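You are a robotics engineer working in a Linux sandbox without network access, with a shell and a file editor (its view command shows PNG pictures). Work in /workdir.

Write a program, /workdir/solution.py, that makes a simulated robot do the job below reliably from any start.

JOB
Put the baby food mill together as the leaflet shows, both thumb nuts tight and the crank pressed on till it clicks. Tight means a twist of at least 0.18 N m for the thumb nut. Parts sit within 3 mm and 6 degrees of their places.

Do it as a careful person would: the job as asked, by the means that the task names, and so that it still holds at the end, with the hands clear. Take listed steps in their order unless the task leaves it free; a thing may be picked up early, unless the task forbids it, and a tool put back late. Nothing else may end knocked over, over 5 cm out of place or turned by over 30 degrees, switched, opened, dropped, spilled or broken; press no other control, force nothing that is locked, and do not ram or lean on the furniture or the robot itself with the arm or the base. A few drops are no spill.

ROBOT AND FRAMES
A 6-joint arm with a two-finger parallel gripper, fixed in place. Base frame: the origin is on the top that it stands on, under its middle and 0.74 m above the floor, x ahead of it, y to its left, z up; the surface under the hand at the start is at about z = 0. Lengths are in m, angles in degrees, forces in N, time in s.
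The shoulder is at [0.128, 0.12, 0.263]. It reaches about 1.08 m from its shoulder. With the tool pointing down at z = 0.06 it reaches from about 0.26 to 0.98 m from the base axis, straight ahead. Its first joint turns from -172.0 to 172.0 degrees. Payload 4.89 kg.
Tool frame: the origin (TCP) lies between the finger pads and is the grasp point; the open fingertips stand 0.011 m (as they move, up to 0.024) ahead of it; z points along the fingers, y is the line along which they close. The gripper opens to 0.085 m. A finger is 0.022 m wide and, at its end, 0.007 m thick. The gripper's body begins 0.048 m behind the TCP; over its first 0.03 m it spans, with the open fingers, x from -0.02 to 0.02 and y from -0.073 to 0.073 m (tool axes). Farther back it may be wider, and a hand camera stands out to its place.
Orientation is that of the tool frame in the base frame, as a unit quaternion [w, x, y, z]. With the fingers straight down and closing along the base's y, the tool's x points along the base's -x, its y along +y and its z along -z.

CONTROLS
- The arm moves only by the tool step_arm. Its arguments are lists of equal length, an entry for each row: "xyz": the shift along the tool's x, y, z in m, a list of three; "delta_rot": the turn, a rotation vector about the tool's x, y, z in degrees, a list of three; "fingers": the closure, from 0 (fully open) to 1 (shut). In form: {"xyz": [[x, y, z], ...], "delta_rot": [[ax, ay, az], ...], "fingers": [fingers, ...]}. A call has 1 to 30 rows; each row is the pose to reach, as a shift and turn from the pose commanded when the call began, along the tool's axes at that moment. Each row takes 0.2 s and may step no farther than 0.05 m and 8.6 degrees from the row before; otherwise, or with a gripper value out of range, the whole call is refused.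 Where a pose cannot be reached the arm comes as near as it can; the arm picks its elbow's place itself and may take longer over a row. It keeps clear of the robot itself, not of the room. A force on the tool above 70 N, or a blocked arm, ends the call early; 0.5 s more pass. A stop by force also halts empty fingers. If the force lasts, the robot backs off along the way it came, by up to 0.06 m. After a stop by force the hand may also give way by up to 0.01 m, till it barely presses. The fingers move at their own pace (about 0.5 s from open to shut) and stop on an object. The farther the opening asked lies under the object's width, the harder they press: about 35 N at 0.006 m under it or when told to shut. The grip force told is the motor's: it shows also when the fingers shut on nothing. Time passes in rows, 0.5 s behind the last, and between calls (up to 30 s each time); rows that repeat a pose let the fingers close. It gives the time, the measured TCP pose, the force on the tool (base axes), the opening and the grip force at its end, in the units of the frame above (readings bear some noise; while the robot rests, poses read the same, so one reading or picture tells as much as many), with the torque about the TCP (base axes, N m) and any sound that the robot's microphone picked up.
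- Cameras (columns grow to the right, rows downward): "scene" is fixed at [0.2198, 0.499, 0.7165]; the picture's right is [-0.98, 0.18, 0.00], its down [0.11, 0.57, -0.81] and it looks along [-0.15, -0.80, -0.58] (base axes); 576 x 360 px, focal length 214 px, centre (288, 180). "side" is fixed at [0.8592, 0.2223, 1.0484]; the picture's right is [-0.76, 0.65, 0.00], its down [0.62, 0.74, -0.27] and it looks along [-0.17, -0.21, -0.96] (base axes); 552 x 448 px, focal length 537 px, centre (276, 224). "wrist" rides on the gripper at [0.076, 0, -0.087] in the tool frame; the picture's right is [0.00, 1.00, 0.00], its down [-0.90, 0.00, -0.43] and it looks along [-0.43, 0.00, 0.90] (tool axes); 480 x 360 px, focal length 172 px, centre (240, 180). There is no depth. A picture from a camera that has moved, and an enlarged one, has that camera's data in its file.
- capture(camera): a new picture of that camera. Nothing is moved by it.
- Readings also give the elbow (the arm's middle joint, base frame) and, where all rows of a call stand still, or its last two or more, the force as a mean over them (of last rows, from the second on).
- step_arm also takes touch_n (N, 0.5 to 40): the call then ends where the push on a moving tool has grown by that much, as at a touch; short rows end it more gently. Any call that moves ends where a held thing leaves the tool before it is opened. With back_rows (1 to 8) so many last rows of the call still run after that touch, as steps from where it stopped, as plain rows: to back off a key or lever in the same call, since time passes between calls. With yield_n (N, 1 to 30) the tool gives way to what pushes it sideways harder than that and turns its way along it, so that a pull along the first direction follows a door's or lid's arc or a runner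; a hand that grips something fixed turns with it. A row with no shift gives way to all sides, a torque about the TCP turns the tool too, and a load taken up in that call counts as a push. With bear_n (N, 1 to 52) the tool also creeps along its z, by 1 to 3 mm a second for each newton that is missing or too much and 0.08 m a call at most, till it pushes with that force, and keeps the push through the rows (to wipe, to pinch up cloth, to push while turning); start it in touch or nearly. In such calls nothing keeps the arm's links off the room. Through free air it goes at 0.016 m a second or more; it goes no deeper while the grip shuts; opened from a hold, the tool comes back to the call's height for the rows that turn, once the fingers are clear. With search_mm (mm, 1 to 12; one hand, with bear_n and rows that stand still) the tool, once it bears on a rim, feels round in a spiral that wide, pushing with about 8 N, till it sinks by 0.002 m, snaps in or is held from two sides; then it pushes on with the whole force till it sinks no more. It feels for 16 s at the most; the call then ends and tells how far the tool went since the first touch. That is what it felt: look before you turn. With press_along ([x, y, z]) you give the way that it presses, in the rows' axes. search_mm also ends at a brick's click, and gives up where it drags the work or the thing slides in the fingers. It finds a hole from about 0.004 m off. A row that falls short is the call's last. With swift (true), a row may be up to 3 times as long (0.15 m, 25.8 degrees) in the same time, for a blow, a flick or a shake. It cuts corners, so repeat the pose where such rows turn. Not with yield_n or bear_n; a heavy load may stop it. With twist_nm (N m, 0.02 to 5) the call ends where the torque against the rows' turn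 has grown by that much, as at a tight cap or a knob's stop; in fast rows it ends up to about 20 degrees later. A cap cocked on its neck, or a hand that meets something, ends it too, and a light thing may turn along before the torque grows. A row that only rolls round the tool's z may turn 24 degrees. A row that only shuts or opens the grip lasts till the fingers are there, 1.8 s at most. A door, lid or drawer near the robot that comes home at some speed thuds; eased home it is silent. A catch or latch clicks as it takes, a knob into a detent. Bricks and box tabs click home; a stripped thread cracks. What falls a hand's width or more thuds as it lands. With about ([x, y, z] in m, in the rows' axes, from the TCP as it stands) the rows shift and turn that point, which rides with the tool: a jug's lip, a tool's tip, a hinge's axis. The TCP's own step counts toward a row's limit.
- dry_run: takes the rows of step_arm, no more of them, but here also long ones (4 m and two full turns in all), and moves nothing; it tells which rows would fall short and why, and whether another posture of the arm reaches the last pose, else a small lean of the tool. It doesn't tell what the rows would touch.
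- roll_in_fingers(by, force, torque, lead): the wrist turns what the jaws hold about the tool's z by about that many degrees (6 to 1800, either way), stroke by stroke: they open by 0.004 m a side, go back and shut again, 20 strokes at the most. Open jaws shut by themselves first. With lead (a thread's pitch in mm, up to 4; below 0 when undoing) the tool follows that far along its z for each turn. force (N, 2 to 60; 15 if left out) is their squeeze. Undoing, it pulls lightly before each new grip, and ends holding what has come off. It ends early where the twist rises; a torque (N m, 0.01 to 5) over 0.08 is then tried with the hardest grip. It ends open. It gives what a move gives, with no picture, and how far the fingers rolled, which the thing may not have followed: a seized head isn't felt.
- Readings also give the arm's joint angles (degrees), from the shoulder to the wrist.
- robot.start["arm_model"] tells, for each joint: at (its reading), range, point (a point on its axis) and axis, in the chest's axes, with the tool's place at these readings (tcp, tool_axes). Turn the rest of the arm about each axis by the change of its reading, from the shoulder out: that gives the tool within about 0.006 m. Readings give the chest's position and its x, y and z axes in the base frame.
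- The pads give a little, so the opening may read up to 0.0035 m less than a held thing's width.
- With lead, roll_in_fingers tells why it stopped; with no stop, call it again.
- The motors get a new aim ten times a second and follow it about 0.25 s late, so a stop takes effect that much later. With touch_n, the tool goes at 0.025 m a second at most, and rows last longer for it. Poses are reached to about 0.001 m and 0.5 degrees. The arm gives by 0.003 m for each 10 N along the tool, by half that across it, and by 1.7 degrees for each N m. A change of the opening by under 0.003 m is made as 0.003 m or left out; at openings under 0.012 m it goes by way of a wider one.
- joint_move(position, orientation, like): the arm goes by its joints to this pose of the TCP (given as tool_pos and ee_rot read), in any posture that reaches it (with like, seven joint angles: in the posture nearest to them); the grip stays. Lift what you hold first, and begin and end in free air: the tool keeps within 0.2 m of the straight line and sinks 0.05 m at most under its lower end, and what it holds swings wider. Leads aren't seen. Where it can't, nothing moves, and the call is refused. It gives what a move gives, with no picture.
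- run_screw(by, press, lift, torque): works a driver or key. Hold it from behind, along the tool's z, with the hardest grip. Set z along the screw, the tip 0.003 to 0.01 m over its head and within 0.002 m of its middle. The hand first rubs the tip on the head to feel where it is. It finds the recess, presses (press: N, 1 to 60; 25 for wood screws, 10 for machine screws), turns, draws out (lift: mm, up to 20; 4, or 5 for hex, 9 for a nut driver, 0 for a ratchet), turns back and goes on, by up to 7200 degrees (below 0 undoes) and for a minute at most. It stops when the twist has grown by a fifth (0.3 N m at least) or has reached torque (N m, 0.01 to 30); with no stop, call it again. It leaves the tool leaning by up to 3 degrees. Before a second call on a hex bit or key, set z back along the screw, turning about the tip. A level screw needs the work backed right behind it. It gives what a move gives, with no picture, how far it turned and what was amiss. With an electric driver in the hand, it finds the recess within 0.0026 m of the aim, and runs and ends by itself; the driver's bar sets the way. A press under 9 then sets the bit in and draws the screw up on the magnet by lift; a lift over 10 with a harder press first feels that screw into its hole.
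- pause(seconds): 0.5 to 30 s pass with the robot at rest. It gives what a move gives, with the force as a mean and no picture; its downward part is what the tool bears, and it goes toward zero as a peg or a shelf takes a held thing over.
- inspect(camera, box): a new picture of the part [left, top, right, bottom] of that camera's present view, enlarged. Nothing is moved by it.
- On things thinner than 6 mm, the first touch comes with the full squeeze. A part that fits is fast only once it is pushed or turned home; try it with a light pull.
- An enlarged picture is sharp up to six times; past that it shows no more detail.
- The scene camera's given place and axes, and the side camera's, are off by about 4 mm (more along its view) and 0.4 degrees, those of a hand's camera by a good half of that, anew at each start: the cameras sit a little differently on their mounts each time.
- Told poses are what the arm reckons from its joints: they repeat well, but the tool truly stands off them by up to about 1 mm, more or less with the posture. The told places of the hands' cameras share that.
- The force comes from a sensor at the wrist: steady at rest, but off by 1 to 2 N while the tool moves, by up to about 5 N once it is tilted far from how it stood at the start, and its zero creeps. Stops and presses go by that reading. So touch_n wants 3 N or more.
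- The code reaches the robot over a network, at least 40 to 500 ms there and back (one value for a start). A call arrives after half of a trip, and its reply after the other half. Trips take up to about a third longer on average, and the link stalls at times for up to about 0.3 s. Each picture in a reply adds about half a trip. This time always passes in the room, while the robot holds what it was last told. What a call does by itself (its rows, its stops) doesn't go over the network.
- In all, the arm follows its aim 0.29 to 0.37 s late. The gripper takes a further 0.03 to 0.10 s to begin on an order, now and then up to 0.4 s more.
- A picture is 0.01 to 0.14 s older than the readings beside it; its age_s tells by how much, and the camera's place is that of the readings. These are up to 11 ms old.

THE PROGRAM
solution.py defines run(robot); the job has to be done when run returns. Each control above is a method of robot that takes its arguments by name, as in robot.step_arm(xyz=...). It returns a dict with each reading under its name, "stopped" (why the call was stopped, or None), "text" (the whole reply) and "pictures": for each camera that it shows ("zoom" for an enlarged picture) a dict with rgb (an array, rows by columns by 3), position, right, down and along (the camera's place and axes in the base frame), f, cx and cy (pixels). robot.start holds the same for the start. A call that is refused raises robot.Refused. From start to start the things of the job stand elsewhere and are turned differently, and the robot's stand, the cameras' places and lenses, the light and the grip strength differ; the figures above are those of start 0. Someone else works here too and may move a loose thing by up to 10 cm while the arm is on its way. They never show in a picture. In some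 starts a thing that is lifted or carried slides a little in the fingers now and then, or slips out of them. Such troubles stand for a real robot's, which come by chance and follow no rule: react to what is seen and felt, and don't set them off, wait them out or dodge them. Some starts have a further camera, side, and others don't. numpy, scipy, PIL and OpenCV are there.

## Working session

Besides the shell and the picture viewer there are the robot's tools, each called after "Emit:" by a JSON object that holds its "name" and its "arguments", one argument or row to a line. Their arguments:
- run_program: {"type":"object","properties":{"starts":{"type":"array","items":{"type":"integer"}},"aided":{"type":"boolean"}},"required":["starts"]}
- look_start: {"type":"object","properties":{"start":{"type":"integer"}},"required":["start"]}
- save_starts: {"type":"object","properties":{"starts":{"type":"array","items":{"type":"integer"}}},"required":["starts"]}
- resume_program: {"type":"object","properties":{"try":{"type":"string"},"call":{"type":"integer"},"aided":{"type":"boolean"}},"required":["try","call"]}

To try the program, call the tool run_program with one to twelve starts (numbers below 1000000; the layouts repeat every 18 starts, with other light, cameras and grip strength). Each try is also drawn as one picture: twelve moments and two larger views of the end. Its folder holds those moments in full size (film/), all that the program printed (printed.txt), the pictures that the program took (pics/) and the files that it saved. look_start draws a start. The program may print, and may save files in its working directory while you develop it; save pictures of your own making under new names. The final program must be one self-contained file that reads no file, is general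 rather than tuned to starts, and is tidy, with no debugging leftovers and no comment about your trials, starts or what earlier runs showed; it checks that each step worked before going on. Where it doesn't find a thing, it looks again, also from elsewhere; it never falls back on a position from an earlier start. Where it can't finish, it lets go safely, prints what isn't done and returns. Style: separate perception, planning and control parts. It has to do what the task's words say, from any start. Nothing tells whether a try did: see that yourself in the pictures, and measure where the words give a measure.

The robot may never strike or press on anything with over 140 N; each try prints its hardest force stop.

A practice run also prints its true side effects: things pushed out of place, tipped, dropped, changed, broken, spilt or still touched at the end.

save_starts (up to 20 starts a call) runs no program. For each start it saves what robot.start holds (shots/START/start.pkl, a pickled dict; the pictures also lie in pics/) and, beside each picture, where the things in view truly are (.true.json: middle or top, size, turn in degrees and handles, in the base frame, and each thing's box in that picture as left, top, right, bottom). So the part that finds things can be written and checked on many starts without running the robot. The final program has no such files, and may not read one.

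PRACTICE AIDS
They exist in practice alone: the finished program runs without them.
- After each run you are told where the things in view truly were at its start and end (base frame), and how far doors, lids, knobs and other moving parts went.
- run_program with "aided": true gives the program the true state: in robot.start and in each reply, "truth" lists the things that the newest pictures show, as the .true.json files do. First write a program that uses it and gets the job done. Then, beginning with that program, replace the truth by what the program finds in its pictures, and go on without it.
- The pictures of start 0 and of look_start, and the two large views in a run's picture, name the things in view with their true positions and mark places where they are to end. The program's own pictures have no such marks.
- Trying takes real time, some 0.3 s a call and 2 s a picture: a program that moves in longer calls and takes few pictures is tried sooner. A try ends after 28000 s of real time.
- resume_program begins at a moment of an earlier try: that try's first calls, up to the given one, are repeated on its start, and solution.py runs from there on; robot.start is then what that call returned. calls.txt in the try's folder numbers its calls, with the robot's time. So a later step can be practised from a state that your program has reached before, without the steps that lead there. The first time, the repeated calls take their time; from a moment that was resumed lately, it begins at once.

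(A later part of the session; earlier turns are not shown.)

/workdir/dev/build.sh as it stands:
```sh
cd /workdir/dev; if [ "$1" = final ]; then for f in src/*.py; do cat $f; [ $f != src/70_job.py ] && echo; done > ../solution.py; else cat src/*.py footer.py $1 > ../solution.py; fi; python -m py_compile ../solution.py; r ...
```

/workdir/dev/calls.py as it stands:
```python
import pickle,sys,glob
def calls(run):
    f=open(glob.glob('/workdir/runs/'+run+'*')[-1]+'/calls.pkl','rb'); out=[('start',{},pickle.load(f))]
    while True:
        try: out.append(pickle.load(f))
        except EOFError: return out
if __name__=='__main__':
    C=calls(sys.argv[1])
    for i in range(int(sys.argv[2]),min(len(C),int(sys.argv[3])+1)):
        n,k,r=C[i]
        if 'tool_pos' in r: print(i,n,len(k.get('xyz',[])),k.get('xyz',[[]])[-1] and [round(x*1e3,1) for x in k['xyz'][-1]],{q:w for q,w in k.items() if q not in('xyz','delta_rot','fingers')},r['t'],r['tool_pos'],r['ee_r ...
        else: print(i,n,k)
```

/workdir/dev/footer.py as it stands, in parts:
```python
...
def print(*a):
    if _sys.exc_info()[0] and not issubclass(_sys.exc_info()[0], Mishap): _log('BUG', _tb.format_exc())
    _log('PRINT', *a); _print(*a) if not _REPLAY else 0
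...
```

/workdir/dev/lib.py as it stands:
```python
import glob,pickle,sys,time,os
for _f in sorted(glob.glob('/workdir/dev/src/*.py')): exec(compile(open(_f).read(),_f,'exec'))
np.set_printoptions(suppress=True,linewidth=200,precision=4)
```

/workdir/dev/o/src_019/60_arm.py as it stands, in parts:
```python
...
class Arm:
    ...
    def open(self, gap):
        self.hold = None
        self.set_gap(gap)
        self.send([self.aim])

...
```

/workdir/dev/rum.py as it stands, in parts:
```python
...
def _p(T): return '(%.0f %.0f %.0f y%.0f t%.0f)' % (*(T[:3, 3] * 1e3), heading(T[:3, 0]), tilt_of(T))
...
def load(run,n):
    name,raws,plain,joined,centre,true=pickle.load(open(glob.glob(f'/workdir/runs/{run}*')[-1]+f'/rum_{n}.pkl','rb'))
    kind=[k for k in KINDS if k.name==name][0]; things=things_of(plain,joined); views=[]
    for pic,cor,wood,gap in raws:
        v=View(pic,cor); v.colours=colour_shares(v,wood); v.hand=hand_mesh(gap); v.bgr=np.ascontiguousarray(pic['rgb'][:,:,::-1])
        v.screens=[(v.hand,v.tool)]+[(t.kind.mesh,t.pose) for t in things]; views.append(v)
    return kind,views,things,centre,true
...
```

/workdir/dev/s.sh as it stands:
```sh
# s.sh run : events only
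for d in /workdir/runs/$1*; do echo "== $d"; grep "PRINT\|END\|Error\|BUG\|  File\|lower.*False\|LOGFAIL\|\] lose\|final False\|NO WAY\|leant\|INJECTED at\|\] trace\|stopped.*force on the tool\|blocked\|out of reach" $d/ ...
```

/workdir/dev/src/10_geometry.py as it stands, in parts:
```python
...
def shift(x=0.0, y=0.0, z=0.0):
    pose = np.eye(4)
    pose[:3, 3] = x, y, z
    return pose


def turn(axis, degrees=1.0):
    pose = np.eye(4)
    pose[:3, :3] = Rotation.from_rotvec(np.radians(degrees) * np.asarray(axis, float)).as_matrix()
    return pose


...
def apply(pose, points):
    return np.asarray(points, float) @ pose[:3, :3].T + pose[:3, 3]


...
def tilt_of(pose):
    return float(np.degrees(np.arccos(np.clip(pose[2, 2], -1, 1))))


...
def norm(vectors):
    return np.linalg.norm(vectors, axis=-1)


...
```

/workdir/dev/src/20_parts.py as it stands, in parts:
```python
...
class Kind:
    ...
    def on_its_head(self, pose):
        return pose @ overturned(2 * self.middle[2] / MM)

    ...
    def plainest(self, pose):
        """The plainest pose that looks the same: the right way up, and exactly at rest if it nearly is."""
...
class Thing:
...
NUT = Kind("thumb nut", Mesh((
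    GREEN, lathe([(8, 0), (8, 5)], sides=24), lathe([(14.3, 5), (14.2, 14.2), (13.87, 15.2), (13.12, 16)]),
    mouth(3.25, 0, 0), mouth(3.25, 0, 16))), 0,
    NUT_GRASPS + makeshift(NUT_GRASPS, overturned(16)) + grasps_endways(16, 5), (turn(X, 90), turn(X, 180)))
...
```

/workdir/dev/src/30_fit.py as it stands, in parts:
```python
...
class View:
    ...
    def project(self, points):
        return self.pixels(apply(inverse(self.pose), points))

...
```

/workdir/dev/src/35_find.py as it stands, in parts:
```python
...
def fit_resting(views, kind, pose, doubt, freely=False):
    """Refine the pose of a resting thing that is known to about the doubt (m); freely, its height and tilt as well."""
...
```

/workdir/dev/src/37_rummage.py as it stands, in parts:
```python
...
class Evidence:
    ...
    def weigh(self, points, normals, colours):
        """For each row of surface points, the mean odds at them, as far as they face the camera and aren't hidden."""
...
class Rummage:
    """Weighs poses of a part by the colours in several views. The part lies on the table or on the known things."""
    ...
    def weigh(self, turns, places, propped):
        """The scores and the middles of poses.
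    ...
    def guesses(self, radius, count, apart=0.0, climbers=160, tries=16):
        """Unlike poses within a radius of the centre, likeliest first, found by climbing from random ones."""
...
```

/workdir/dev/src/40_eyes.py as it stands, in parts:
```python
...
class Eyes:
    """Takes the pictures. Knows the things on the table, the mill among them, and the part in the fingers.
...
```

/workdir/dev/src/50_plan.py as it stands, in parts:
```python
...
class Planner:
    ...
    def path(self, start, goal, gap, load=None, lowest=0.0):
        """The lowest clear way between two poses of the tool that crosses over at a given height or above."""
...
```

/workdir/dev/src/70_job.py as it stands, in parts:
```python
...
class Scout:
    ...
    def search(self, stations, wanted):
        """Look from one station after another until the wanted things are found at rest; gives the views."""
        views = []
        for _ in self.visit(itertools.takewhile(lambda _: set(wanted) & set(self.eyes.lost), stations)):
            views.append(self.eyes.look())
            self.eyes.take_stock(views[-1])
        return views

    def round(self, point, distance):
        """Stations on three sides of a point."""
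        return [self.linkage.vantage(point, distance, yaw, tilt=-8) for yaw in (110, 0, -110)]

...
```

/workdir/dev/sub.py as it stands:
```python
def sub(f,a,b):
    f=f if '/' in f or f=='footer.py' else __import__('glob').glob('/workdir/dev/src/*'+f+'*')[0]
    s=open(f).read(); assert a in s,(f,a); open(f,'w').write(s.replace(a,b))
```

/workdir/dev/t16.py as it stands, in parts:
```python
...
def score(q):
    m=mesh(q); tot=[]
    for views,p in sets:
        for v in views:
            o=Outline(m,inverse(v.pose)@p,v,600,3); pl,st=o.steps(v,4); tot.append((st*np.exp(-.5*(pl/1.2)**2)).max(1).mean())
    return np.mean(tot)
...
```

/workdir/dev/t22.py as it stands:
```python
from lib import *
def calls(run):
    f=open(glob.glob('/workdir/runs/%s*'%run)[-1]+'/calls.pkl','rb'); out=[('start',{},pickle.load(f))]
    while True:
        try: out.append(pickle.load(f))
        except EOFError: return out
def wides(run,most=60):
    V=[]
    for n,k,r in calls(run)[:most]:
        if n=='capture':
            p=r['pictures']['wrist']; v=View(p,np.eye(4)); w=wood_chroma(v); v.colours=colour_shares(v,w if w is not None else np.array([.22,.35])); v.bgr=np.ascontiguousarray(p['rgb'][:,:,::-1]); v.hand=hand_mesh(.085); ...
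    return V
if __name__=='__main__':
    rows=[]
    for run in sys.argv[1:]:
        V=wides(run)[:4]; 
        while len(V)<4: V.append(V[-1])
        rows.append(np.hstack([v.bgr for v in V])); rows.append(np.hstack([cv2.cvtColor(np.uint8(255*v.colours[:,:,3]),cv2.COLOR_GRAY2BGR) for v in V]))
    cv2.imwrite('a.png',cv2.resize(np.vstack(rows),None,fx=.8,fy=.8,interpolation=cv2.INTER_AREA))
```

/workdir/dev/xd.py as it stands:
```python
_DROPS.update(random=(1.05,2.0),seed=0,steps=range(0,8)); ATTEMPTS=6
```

```bash
cd /workdir/dev && W=220 N=16 sh s.sh 026
```

```text
== /workdir/runs/026_start0
[52 71s] INJECTED at [0.5998, 0.0206, 0.1733]
[52 76s] PRINT hopper on the studs: the part slipped out of the fingers
[52 76s] lose hopper
[61 91s] lose crank
[76 129s] trace hopper FOUND mid [630.  87. 121.]
[78 143s] lose hopper
[78 143s] PRINT hopper on the studs: the hopper is not where it was
[87 155s] lose crank
[105 193s] trace hopper FOUND mid [630.  87. 121.]
[110 211s] lose hopper
[110 211s] PRINT hopper on the studs: the hopper is not where it was
[119 226s] lose crank
[137 263s] trace hopper FOUND mid [630.  87. 121.]
[188 347s] INJECTED at [0.6251, 0.0884, 0.1071]
[188 351s] PRINT sieve disc in the hopper: the part slipped out of the fingers
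[188 351s] lose sieve disc
== /workdir/runs/026_start16
[36 58s] lose hopper
[36 58s] PRINT hopper on the studs: the hopper is not where it was
[40 68s] lose hopper
[48 83s] trace hopper FOUND mid [ 960. -195.   32.]
[61 113s] INJECTED at [0.6962, 0.0286, 0.1664]
[61 119s] PRINT hopper on the studs: the part slipped out of the fingers
[61 119s] lose hopper
[82 169s] trace hopper FOUND mid [634.  69. 121.]
[84 184s] lose hopper
[84 184s] PRINT hopper on the studs: the hopper is not where it was
[105 233s] trace hopper FOUND mid [635.  69. 121.]
[153 323s] INJECTED at [0.6322, 0.066, 0.1824]
[153 327s] PRINT sieve disc in the hopper: the part slipped out of the fingers
[153 327s] lose sieve disc
[167 372s] trace sieve disc FOUND mid [639.  67.  71.]
[181 404s] INJECTED at [0.6412, 0.0644, 0.1711]
== /workdir/runs/026_start5
[45 58s] lose hopper
[45 58s] PRINT hopper on the studs: the hopper is not where it was
[49 65s] lose hopper
[57 79s] trace hopper FOUND mid [ 983. -149.   32.]
[70 107s] INJECTED at [0.6562, -0.0092, 0.1669]
[70 112s] PRINT hopper on the studs: the part slipped out of the fingers
[70 112s] lose hopper
[96 160s] trace hopper FOUND mid [638.  58. 107.]
[144 237s] INJECTED at [0.6394, 0.0618, 0.1627]
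[144 241s] PRINT sieve disc in the hopper: the part slipped out of the fingers
[144 241s] lose sieve disc
[162 286s] trace sieve disc NOT FOUND mid [640.  62. 143.]
[169 313s] trace sieve disc NOT FOUND mid [640.  62. 143.]
[193 361s] trace sieve disc NOT FOUND mid [640.  62. 143.]
[195 370s] trace sieve disc NOT FOUND mid [640.  62. 143.]
[202 392s] trace sieve disc NOT FOUND mid [640.  62. 143.]
```

```bash
cd /workdir/dev && sed -n '/^\[76 .*trace/,/^\[140 /p' ../runs/026_start0/log.txt | grep -v "path top\|guesses" | grep "trace\|^\[7[78] \|^\[10[6-9] \|^\[110 \|^\[13[89] " | cut -c1-230; echo; sed -n '/^\[181 /,$p' ../runs/026_start16/log.txt | grep -v "path top\|identify" | cut -c1-230 | grep -v "sup 0.[0-5]" | head -40
```

```text
[76 129s] trace hopper FOUND mid [630.  87. 121.] (636.1 94.4 90.4 | yaw -39.7 tilt 17.7) TRUE [(array([628.,  85., 121.]), 140.0, 12)] (7.9s cpu)
[78 143s]   fit#45 hopper (635.6 93.7 90.1 | yaw -41.0 tilt 17.1) d [-0.27 -0.41 -0.15 -0.26 0.72 -1.26] sd [0.33 0.27 0.45 0.30 0.28 0.23] sup 0.43 n 302
[78 143s] identify hopper like 0.62 shown 0.46 REJECTED (0.1s cpu)
[78 143s] lose hopper (0.0s cpu)
[78 143s] PRINT hopper on the studs: the hopper is not where it was
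[105 193s] trace hopper FOUND mid [630.  87. 121.] (635.9 94.4 90.3 | yaw -39.9 tilt 16.9) TRUE [(array([631.,  88., 122.]), 140.0, 20)] (7.7s cpu)
[107 206s]   fit#69 hopper (636.4 94.2 90.2 | yaw -39.9 tilt 16.7) d [0.51 -0.10 -0.05 -0.27 0.06 0.04] sd [0.23 0.20 0.35 0.21 0.21 0.15] sup 0.82 n 305
[107 206s] identify hopper like 0.97 shown 0.46 ok (0.1s cpu)
[109 211s] feel left 0.4 F [-0.7  0.1 -0.3]  (0.0s cpu)
[110 211s]   fit#70 hopper (636.9 95.1 90.4 | yaw -39.8 tilt 16.5) d [0.53 1.00 0.19 -0.14 0.03 0.11] sd [0.28 0.23 0.35 0.29 0.29 0.17] sup 0.44 n 277
[110 211s] identify hopper like 0.58 shown 0.34 REJECTED (0.1s cpu)
[110 211s] lose hopper (0.0s cpu)
[110 211s] PRINT hopper on the studs: the hopper is not where it was
[137 263s] trace hopper FOUND mid [630.  87. 121.] (635.7 94.3 90.0 | yaw -40.1 tilt 16.2) TRUE [(array([631.,  88., 122.]), 140.0, 20)] (7.3s cpu)
[139 276s]   fit#93 hopper (635.4 93.4 89.7 | yaw -40.1 tilt 15.1) d [-0.03 -0.44 -0.13 -0.91 0.54 -0.04] sd [0.22 0.20 0.36 0.22 0.21 0.15] sup 0.82 n 301
[139 276s] identify hopper like 0.95 shown 0.46 ok (0.1s cpu)
[204 396s] trace sieve disc FOUND mid [625.  85.  71.] (625.5 84.6 62.0 | yaw -80.5 tilt 0.3) TRUE [(array([625.,  85.,  71.]), -138.0, 0)] (6.8s cpu)
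[236 477s] trace paddle NOT FOUND mid [628.  84. 133.] (628.0 84.0 89.2 | yaw 139.7 tilt 0.3) TRUE [(array([647., 118., 107.]), 145.0, 46)] (7.2s cpu)
[243 504s] trace paddle NOT FOUND mid [628.  84. 133.] (628.0 84.0 89.2 | yaw 139.7 tilt 0.3) TRUE [(array([647., 118., 107.]), 145.0, 46)] (7.0s cpu)
[250 531s] trace paddle NOT FOUND mid [628.  84. 133.] (628.0 84.0 89.2 | yaw 139.7 tilt 0.3) TRUE [(array([647., 118., 107.]), 145.0, 46)] (6.8s cpu)
[269 584s] trace paddle NOT FOUND mid [628.  84. 133.] (628.0 84.0 89.2 | yaw 139.7 tilt 0.3) TRUE [(array([647., 118., 107.]), 145.0, 46)] (4.9s cpu)
[276 611s] trace paddle NOT FOUND mid [628.  84. 133.] (628.0 84.0 89.2 | yaw 139.7 tilt 0.3) TRUE [(array([647., 118., 107.]), 145.0, 46)] (6.8s cpu)
[279 628s] trace paddle NOT FOUND mid [628.  84. 133.] (628.0 84.0 89.2 | yaw 139.7 tilt 0.3) TRUE [(array([647., 118., 107.]), 145.0, 46)] (3.0s cpu)
[312 710s] trace paddle NOT FOUND mid [628.  84. 133.] (628.0 84.0 89.2 | yaw 139.7 tilt 0.3) TRUE [(array([647., 118., 107.]), 145.0, 46)] (4.9s cpu)
[316 726s] trace paddle NOT FOUND mid [628.  84. 133.] (628.0 84.0 89.2 | yaw 139.7 tilt 0.3) TRUE [(array([647., 118., 107.]), 145.0, 46)] (4.8s cpu)
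[323 751s] trace paddle NOT FOUND mid [628.  84. 133.] (628.0 84.0 89.2 | yaw 139.7 tilt 0.3) TRUE [(array([647., 118., 107.]), 145.0, 46)] (6.6s cpu)
[340 806s] trace paddle NOT FOUND mid [628.  84. 133.] (628.0 84.0 89.2 | yaw 139.7 tilt 0.3) TRUE [(array([647., 118., 107.]), 145.0, 46)] (6.2s cpu)
[347 833s] trace paddle NOT FOUND mid [628.  84. 133.] (628.0 84.0 89.2 | yaw 139.7 tilt 0.3) TRUE [(array([647., 118., 107.]), 145.0, 46)] (6.4s cpu)
[354 859s] trace paddle NOT FOUND mid [628.  84. 133.] (628.0 84.0 89.2 | yaw 139.7 tilt 0.3) TRUE [(array([647., 118., 107.]), 145.0, 46)] (6.2s cpu)
[371 904s] trace paddle NOT FOUND mid [628.  84. 133.] (628.0 84.0 89.2 | yaw 139.7 tilt 0.3) TRUE [(array([647., 118., 107.]), 145.0, 46)] (2.6s cpu)
[378 929s] trace paddle NOT FOUND mid [628.  84. 133.] (628.0 84.0 89.2 | yaw 139.7 tilt 0.3) TRUE [(array([647., 118., 107.]), 145.0, 46)] (6.6s cpu)
[385 958s] trace paddle NOT FOUND mid [628.  84. 133.] (628.0 84.0 89.2 | yaw 139.7 tilt 0.3) TRUE [(array([647., 118., 107.]), 145.0, 46)] (6.8s cpu)
[420 1044s] trace paddle NOT FOUND mid [628.  84. 133.] (628.0 84.0 89.2 | yaw 139.7 tilt 0.3) TRUE [(array([647., 118., 107.]), 145.0, 46)] (5.1s cpu)
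[424 1060s] trace paddle NOT FOUND mid [628.  84. 133.] (628.0 84.0 89.2 | yaw 139.7 tilt 0.3) TRUE [(array([647., 118., 107.]), 145.0, 46)] (5.0s cpu)
[431 1090s] trace paddle NOT FOUND mid [628.  84. 133.] (628.0 84.0 89.2 | yaw 139.7 tilt 0.3) TRUE [(array([647., 118., 107.]), 145.0, 46)] (6.9s cpu)

[181 404s] INJECTED at [0.6412, 0.0644, 0.1711]
[181 409s] PRINT paddle on the disc's peg: the part slipped out of the fingers
[181 409s] lose paddle (0.0s cpu)
[188 428s] guesses paddle rum_188.pkl [628.  27.  34.] t141 0.01 [593.  94.  39.] t87 0.00 (5.9s cpu)
[195 456s] guesses paddle rum_195.pkl [623.  40.  42.] t35 0.01 [615.  27.  44.] t0 0.01 (6.3s cpu)
[195 456s] trace paddle NOT FOUND mid [641.  65. 130.] (640.8 64.7 86.4 | yaw 69.4 tilt 0.2) TRUE [(array([639.,  65., 108.]), 69.0, 0)] (6.5s cpu)
[202 483s] guesses paddle rum_202.pkl [599.  38.  23.] t111 0.02 [604.  22.  22.] t119 0.01 [626.   7.  21.] t116 0.01 (6.2s cpu)
[202 483s] trace paddle NOT FOUND mid [641.  65. 130.] (640.8 64.7 86.4 | yaw 69.4 tilt 0.2) TRUE [(array([639.,  65., 108.]), 69.0, 0)] (6.8s cpu)
[205 495s]   fit#111 sleeve (751.9 -148.3 0.0 | yaw -0.5 tilt 0.0) d [-0.15 0.63 -0.01 0.00 -0.00 -0.29] sd [0.38 0.22 0.60 0.00 0.00 10.22] sup 1.00 n 71
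[206 495s]   fit#112 nut (952.1 -283.1 0.1 | yaw -2.6 tilt 0.0) d [-0.38 0.25 0.01 -0.00 -0.00 -0.82] sd [0.61 0.33 0.60 0.00 0.00 9.96] sup 0.98 n 81
[214 507s]   fit#116 sleeve (752.0 -148.6 -0.0 | yaw -1.9 tilt 0.0) d [0.06 -0.25 -0.01 -0.00 -0.00 -1.46] sd [0.46 0.24 0.60 0.00 0.00 9.86] sup 1.00 n 82
[215 507s]   fit#117 nut (705.9 -125.2 -0.0 | yaw -4.6 tilt 0.0) d [-0.34 0.26 -0.03 -0.00 0.00 -0.89] sd [0.39 0.22 0.60 0.00 0.00 8.17] sup 0.97 n 106
[218 514s]   fit#118 nut (705.9 -125.2 -0.0 | yaw -4.2 tilt 0.0) d [0.00 -0.08 0.01 -0.00 -0.00 0.37] sd [0.48 0.42 0.60 0.00 0.00 10.27] sup 0.97 n 78
[219 514s]   fit#119 nut (952.2 -283.6 0.1 | yaw -2.8 tilt 0.0) d [0.09 -0.45 -0.00 -0.00 0.00 -0.21] sd [0.78 0.64 0.60 0.00 0.00 10.88] sup 0.90 n 60
[220 514s] guesses paddle rum_220.pkl  (13.7s cpu)
[223 535s]   fit#121 nut (952.6 -283.4 0.1 | yaw -3.1 tilt 0.0) d [0.33 0.19 0.01 -0.00 -0.00 -0.31] sd [0.47 0.28 0.60 0.00 0.00 8.94] sup 0.94 n 90
[249 574s] guesses paddle rum_249.pkl [50. -7. 35.] t144 0.24 [38. 43. 30.] t132 0.24 [-13.  19.  40.] t42 0.21 (24.4s cpu)
[250 605s]   >> step_arm {} [0.1928, 0.3262, 0.2978] gap 0.0853 F [0.7, 0.9, 0.5] M [-0.11, 0.12, 0.02] out of reach, approached as far as the arm can: row 20 (row 20: the arm would meet the robot's body; short by 0.038 m and 6.0 
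[251 605s] BUG Traceback (most recent call last):
  File "solution.py", line 1868, in persist
    action()
    ~~~~~~^^
  File "solution.py", line 1860, in <lambda>
    return persist(step.name, ATTEMPTS, self.handler.clear_hand, lambda: self.attempt(step))
                                                                         ~~~~~~~~~~~~^^^^^^
  File "solution.py", line 1838, in attempt
    self.scout.check_table()
    ~~~~~~~~~~~~~~~~~~~~~~^^
  File "solution.py", line 1635, in check_table
    self.find(thing)
    ~~~~~~~~~^^^^^^^
  File "solution.py", line 1619, in find
    self.examine(thing, hunch)
    ~~~~~~~~~~~~^^^^^^^^^^^^^^
  File "solution.py", line 1597, in examine
    views = [self.eyes.look([place], thing.kind.size / 2 + 0.035) for _ in self.visit(self.round(place, 0.3))]
                                                                           ~~~~~~~~~~^^^^^^^^^^^^^^^^^^^^^^^^
  File "solution.py", line 1550, in visit
    self.travel(station)
    ~~~~~~~~~~~^^^^^^^^^
```

```bash
cd /workdir/dev && python calls.py 026_start16 250 251 | cut -c1-500; cat > t25.py <<'E'
from rum import *
rows=[]
for a in sys.argv[1:]:
    run,n=a.split(':'); kind,views,things,centre,true=load(run,n); print(kind.name,true,np.round(centre*1e3)); R=Rummage(kind,views,things,centre); cols=np.unique(R.colours)
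    ims=[v.bgr for v in views[:3]]; 
    while len(ims)<3: ims.append(ims[0]*0)
    e=R.evidence[1]; ims.append(cv2.cvtColor(np.uint8(np.clip(e.odds[1:-1,1:-1][:,:,cols].max(2)*128+127,0,255)),cv2.COLOR_GRAY2BGR)); rows.append(np.hstack(ims))
cv2.imwrite('a.png',cv2.resize(np.vstack(rows),None,fx=.85,fy=.85,interpolation=cv2.INTER_AREA))
E
python t25.py 026_start0:236 026_start5:162 026_start16:195
```

```text
250 step_arm 30 [865.4, 36.8, 137.5] {} 604.6 [0.1928, 0.3262, 0.2978] [-0.015, 0.552, 0.832, -0.042] F [0.7, 0.9, 0.5] M [-0.11, 0.12, 0.02] gap 0.0853 0.0 
251 step_arm 30 [67.4, 539.4, -77.9] {} 612.1 [0.6585, 0.6005, 0.3284] [-0.003, 0.891, -0.441, -0.109] F [-0.3, 1.5, 0.0] M [-0.22, -0.02, 0.03] gap 0.0853 0.1 
paddle [(array([647., 118., 107.]), 145.0, 46)] [635. 130.  23.]
sieve disc [(array([625.,  71.,  57.]), -128.0, 78)] [615.  67.  43.]
paddle [(array([639.,  65., 108.]), 69.0, 0)] [628.  27.  34.]
```

View /workdir/dev/a.png

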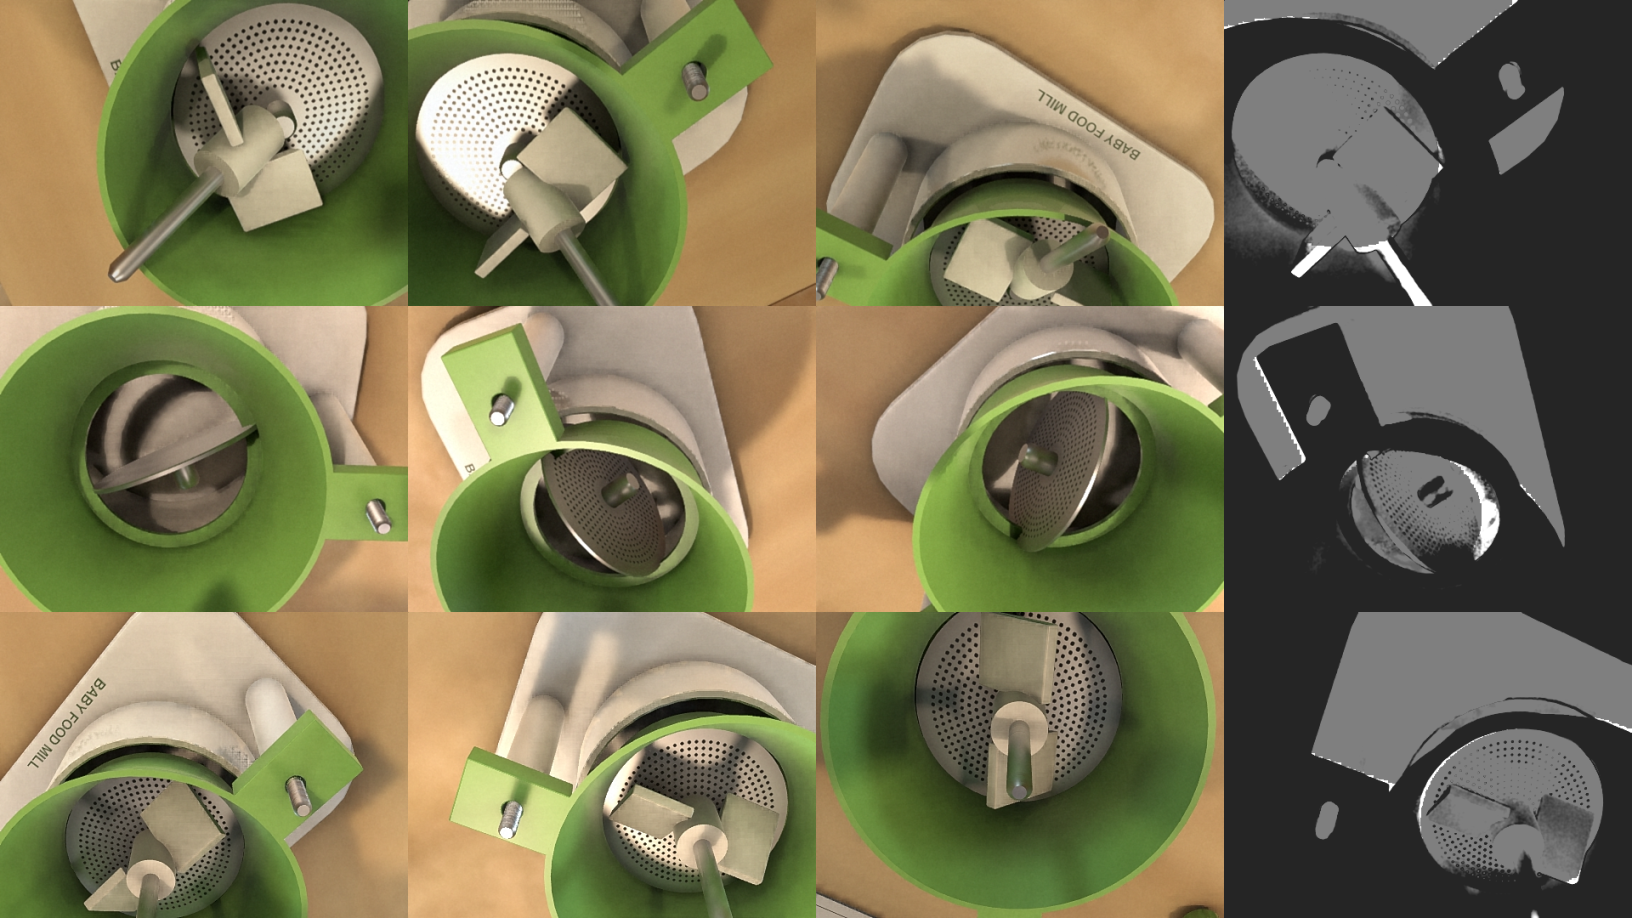

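```bash
cd /workdir/dev && ls ../runs/026_start0/rum_* | sed 's/.*rum_//; s/.pkl//' | tr '\n' ' '; grep "guesses paddle" ../runs/026_start0/log.txt | head -8 | cut -c1-170; python rum.py 026_start0 236; python - <<'E'
from t22 import *
for n,k,r in calls('026_start0')[230:237]:
    for t in r.get('truth') or []:
        if 'paddle' in t['name']: print({a:b for a,b in t.items() if a!='box'}); break
E
```

```text
105 130 137 197 204 229 236 243 250 265 269 276 279 308 312 316 323 333 340 347 354 369 371 378 385 416 420 424 431 69 76 98 [229 450s] guesses paddle rum_229.pkl [635. 130.  23.] t120 0.03 [578. 120.  39.] t93 0.02 [659.  91.  46.] t36 0.01 (6.1s cpu)
[236 477s] guesses paddle rum_236.pkl [673.  87.  46.] t18 0.02 [697.  71.  32.] t136 0.02 [607. 104.  27.] t126 0.02 (6.6s cpu)
[243 504s] guesses paddle rum_243.pkl [600. 125.  23.] t120 0.02 [662. 142. 120.] t132 0.02 [647. 132.  47.] t6 0.02 (6.4s cpu)
[250 531s] guesses paddle rum_250.pkl [617. 112.  26.] t125 0.05 [645. 127.  29.] t106 0.04 [622. 125.  28.] t128 0.04 (6.2s cpu)
[265 558s] guesses paddle rum_265.pkl [ 542. -210.   25.] t125 0.09 [ 520. -249.   52.] t20 0.07 [ 481. -234.   16.] t86 0.05 (13.3s cpu)
[269 584s] guesses paddle rum_269.pkl [ 480. -202.   31.] t91 0.15 [ 458. -231.   40.] t82 0.15 [ 498. -221.   36.] t67 0.15 (4.6s cpu)
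[276 611s] guesses paddle rum_276.pkl [ 489. -210.    8.] t93 0.89 [ 495. -203.   17.] t80 0.87 [ 502. -191.   13.] t82 0.87 (6.2s cpu)
[279 628s] guesses paddle rum_279.pkl [ 418. -172.   29.] t63 1.20 [ 471. -197.   13.] t104 1.20 [ 444. -172.   29.] t66 1.20 (2.8s cpu)
paddle true [(array([647., 118., 107.]), 145.0, 46)] 7.2s
(665 98 4 y-179 t18) 0.02 -> (664 98 4 y-179 t18) [671.  87.  45.] sup 0.23 n 56 score 0.01 low 0.1
(673 51 64 y102 t136) 0.02 -> (671 51 63 y101 t131) [697.  71.  34.] sup 0.35 n 95 score -0.02 low 3.0
(586 132 53 y11 t126) 0.02 -> (588 131 54 y18 t121) [612. 102.  31.] sup 0.31 n 188 score 0.00 low 6.4
(613 121 37 y19 t85) 0.02 -> (614 118 46 y22 t88) [570. 114.  48.] sup 0.42 n 233 score -0.01 low 9.4
(694 63 47 y154 t122) 0.02 -> (689 61 49 y154 t122) [681.  97.  26.] sup 0.28 n 184 score -0.00 low 0.8
(613 155 46 y-74 t121) 0.02 -> (613 155 38 y-60 t110) [597. 117.  23.] sup 0.19 n 210 score -0.01 low -0.3
(647 90 16 y-109 t30) 0.02 -> (649 97 13 y-109 t23) [659. 111.  53.] sup 0.52 n 71 score -0.01 low 0.3
(631 129 7 y14 t11) 0.02 -> (632 129 3 y14 t13) [622. 128.  46.] sup 0.26 n 133 score 0.01 low -5.1
{'name': 'mill paddle', 'centre': [0.647, 0.118, 0.107], 'size': [0.074, 0.036, 0.088], 'yaw': 145.0, 'tilt': 46, 'foot_top_z': [0.06, 0.154]}
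{'name': 'mill paddle', 'centre': [0.647, 0.118, 0.107], 'size': [0.074, 0.036, 0.088], 'yaw': 145.0, 'tilt': 46, 'foot_top_z': [0.06, 0.154]}
{'name': 'mill paddle', 'centre': [0.647, 0.118, 0.107], 'size': [0.074, 0.036, 0.088], 'yaw': 145.0, 'tilt': 46, 'foot_top_z': [0.06, 0.154]}
{'name': 'mill paddle', 'centre': [0.647, 0.118, 0.107], 'size': [0.074, 0.036, 0.088], 'yaw': 145.0, 'tilt': 46, 'foot_top_z': [0.06, 0.154]}
{'name': 'mill paddle', 'centre': [0.647, 0.118, 0.107], 'size': [0.074, 0.036, 0.088], 'yaw': 145.0, 'tilt': 46, 'foot_top_z': [0.06, 0.154]}
{'name': 'mill paddle', 'centre': [0.647, 0.118, 0.107], 'size': [0.074, 0.036, 0.088], 'yaw': 145.0, 'tilt': 46, 'foot_top_z': [0.06, 0.154]}
{'name': 'mill paddle', 'centre': [0.647, 0.118, 0.107], 'size': [0.074, 0.036, 0.088], 'yaw': 145.0, 'tilt': 46, 'foot_top_z': [0.06, 0.154]}
```

```bash
cd /workdir/dev && cat > t26.py <<'E'
from rum import *
from rum import _p
kind,views,things,centre,true=load('026_start0',236)
best=[]
for az in (45,55,65,75):
  for sp in range(0,180,30):
    g=shift(.647,.118,.107)@turn(Z,az)@turn(Y,46)@turn(Z,sp)@shift(*-kind.middle); p,f=fit_resting(views,kind,g,.004,True); best.append((f.support,az,sp,p))
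best.sort(key=lambda t:-t[0]); 
for b in best[:6]: print('%.2f'%b[0],b[1:3],_p(b[3]))
T=best[0][3]; np.save('o/true_paddle.npy',T)
for n in (229,236,243,250):
    kind,views,things,centre,true=load('026_start0',n); R=Rummage(kind,views,things,centre)
    s,m=R.weigh(Rotation.from_matrix([T[:3,:3]]),apply(T,[kind.middle])*[1,1,0],np.array([True]))
    print(n,'score true %.3f'%R.score(T),'propped',s,m,apply(T,kind.middle))
kind,views,things,centre,true=load('026_start0',229); R=Rummage(kind,views,things,centre)
def crop(im,v):
    c=v.project(apply(T,kind.middle)).astype(int); return cv2.resize(im[max(c[1]-45,0):c[1]+45,max(c[0]-60,0):c[0]+60],(480,360),interpolation=cv2.INTER_CUBIC)
cv2.imwrite('a.png',np.vstack([np.hstack([crop(v.bgr,v) for v in views[:3]]),np.hstack([crop(cv2.cvtColor(np.uint8(np.clip(e.odds[1:-1,1:-1,0]*128+127,0,255)),cv2.COLOR_GRAY2BGR),e.view) for e in R.evidence[:3]])]))
E
python t26.py
```

```text
0.89 (45, 120) (632 90 76 y146 t46)
0.89 (45, 90) (632 90 76 y146 t46)
0.89 (65, 60) (632 90 76 y146 t46)
0.89 (65, 90) (632 90 76 y146 t46)
0.89 (75, 60) (632 90 76 y146 t46)
0.89 (55, 90) (632 90 76 y146 t46)
229 score true 0.031 propped [0.0236] [[0.6475 0.118  0.1052]] [0.6475 0.118  0.1067]
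236 score true -0.004 propped [-0.0536] [[0.6475 0.118  0.103 ]] [0.6475 0.118  0.1067]
243 score true -0.044 propped [-0.0665] [[0.6475 0.118  0.103 ]] [0.6475 0.118  0.1067]
250 score true -0.004 propped [-0.0228] [[0.6475 0.118  0.1026]] [0.6475 0.118  0.1067]
```

View /workdir/dev/a.png

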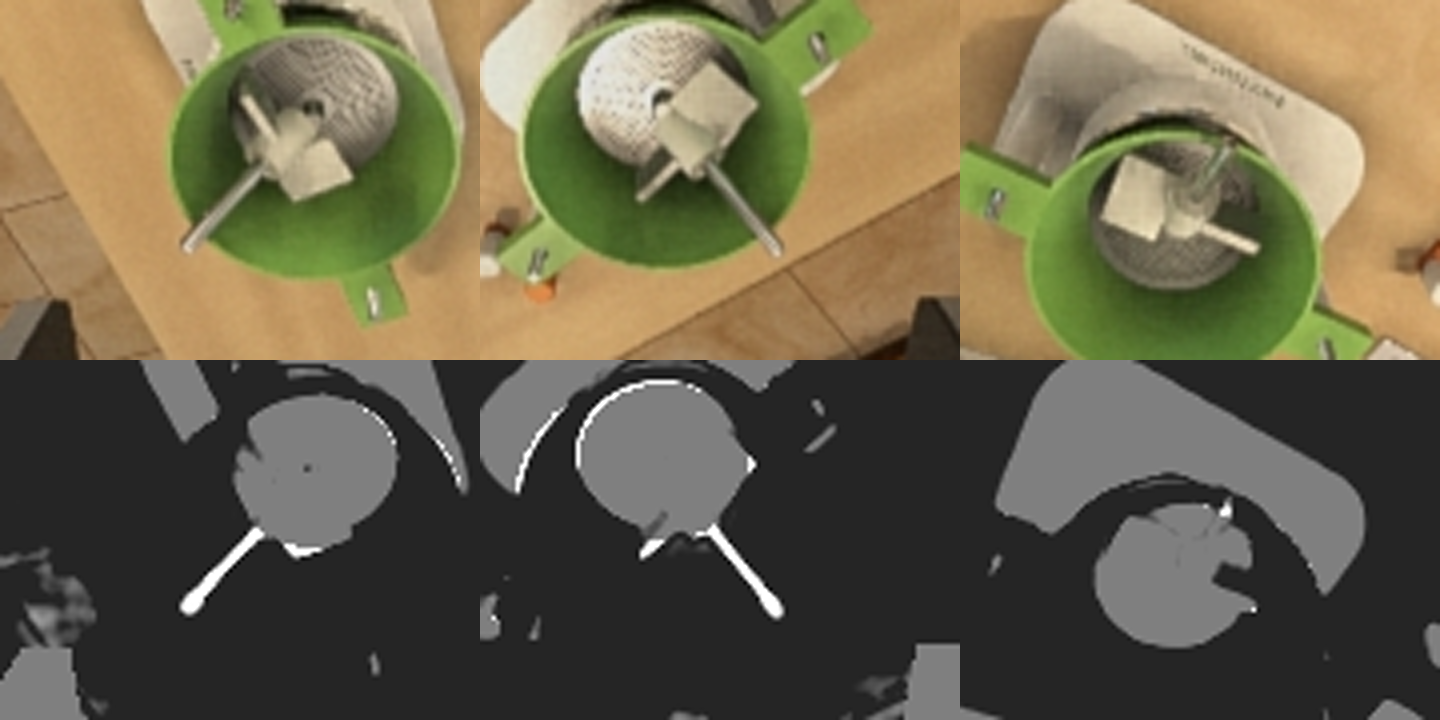

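```bash
cd /workdir/dev && python - <<'E'
from t22 import *
n,k,r=calls('026_start16')[250]; print(r['stopped'],[x for x in r if x not in('pictures','truth')]); print([l for l in r['text'].split('\n') if 'reach' in l])
E
grep -l "out of reach" ../runs/*/log.txt
```

```text
None ['stopped', 'text', 't', 'tool_pos', 'ee_rot', 'contact_force', 'moment', 'finger_gap', 'grip_force', 'joint angles', 'elbow', 'out of reach, approached as far as the arm can', "joints allow a turn about the tool's z of", 'chest position', 'chest axes']
["out of reach, approached as far as the arm can: row 20 (row 20: the arm would meet the robot's body; short by 0.038 m and 6.0 degrees)"]
../runs/019_start2/log.txt
../runs/026_start16/log.txt
../runs/026_start5/log.txt
```

```bash
cd /workdir/dev && python - <<'E'
from sub import sub
sub('arm','''        self.stopped = reply["stopped"] or ""
''','''        self.stopped = reply["stopped"] or ("out of reach" if "out of reach" in reply["text"] else "")
''')
sub('rummage','''    """Where a view shows colours that the known things don't account for (1), or rules a colour out (below 0)."""
''','''    """The odds for each colour in a view: 1 where it shows, less if known things account for it, below 0 elsewhere."""
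''')
sub('rummage','''        self.odds = np.pad((shares * (1 - expected) - 0.7 * (1 - shares) * lit) * free, ((1, 1), (1, 1), (0, 0)))
''','''        odds = shares * (1 - 0.75 * expected) - 0.7 * (1 - shares) * lit
        self.odds = np.pad(odds * free, ((1, 1), (1, 1), (0, 0)))
''')
sub('eyes','''            score = rummage.score(pose)
            sunk = apply(pose, kind.cloud)[:, 2].min() < -0.003
            if fit.support > 0.5 and score > 0.05 and not sunk and fit.support + score / 2 > best:
                best, thing.pose = fit.support + score / 2, kind.plainest(pose)
''','''            merit = fit.support + rummage.score(pose) / 2
            sunk = apply(pose, kind.cloud)[:, 2].min() < -0.003
            if fit.support > 0.5 and merit > max(best, 0.72) and not sunk:
                best, thing.pose = merit, kind.plainest(pose)
''')
E
sh build.sh xd.py; cat > t27.py <<'E'
# regression of trace on all close rummages: python t27.py part nparts [glob]
from rum import *
from rum import _p
import re
jobs=[]
for d in sorted(glob.glob('/workdir/runs/0[2-9]*')):
    if not os.path.exists(d+'/log.txt'): continue
    for l in open(d+'/log.txt'):
        m=re.match(r'\[(\d+) .*\] trace .* (NOT )?FOUND',l)
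        if m and os.path.exists(d+'/rum_%s.pkl'%m[1]): jobs.append((os.path.basename(d),m[1]))
if len(sys.argv)>3: jobs=[j for j in jobs if re.search(sys.argv[3],j[0]+':'+j[1])]
Eyes.confirm=lambda *a:0
class A: tool=np.eye(4); gap=.085
for run,n in jobs[int(sys.argv[1])::int(sys.argv[2])]:
    try: kind,views,things,centre,true=load(run,n)
    except Exception as x: continue
    if not true or len(views)>3: continue
    d0=min(norm(t[0]-centre*1e3) for t in true)
    e=Eyes(None,A); e.things=things; t=Thing(kind,shift(*centre)@shift(*-kind.middle)); e.lost=[t]; h=t.pose
    R=Rummage(kind,views,things,centre); res=[]
    G=R.guesses(kind.size/2+.03,12)
    for g in G+[kind.on_its_head(g) for g in G[:3] if kind is NUT]:
        p,f=fit_resting(views,kind,g,.004,True); err=min(norm(x[0]-apply(p,kind.middle)*1e3) for x in true); res.append((f.support+R.score(p)/2,f.support,R.score(p),f.points,err,tilt_of(p),len(res)))
    res.sort(reverse=True); good=[r for r in res if r[4]<4]; bad=[r for r in res if r[4]>=7]
    fm=lambda r:'m%.2f sup%.2f sc%.2f n%d e%.0f t%.0f #%d'%r[0] if r else '-'
    print(run,n,kind.name,'off %.0f tt%s'%(d0,[x[2] for x in true]),'| GOOD',fm(good),'| BAD',fm(bad),flush=True)
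E
grep -q "^import os" lib.py || echo "import os" >> lib.py; (python t27.py 0 2 > o/a.txt 2>&1 & python t27.py 1 2 > o/b.txt 2>&1; wait); cat o/a.txt o/b.txt | sort | awk '{ if ($0 ~ /GOOD -/ && $0 ~ /BAD (-|m0.[0-4])/) n++; else print } END {print n, "plain misses"}'
```

```text
Still running in the background as job /tmp/bash_jobs.1000/5f721f2f7e98 (pid 7437).
```

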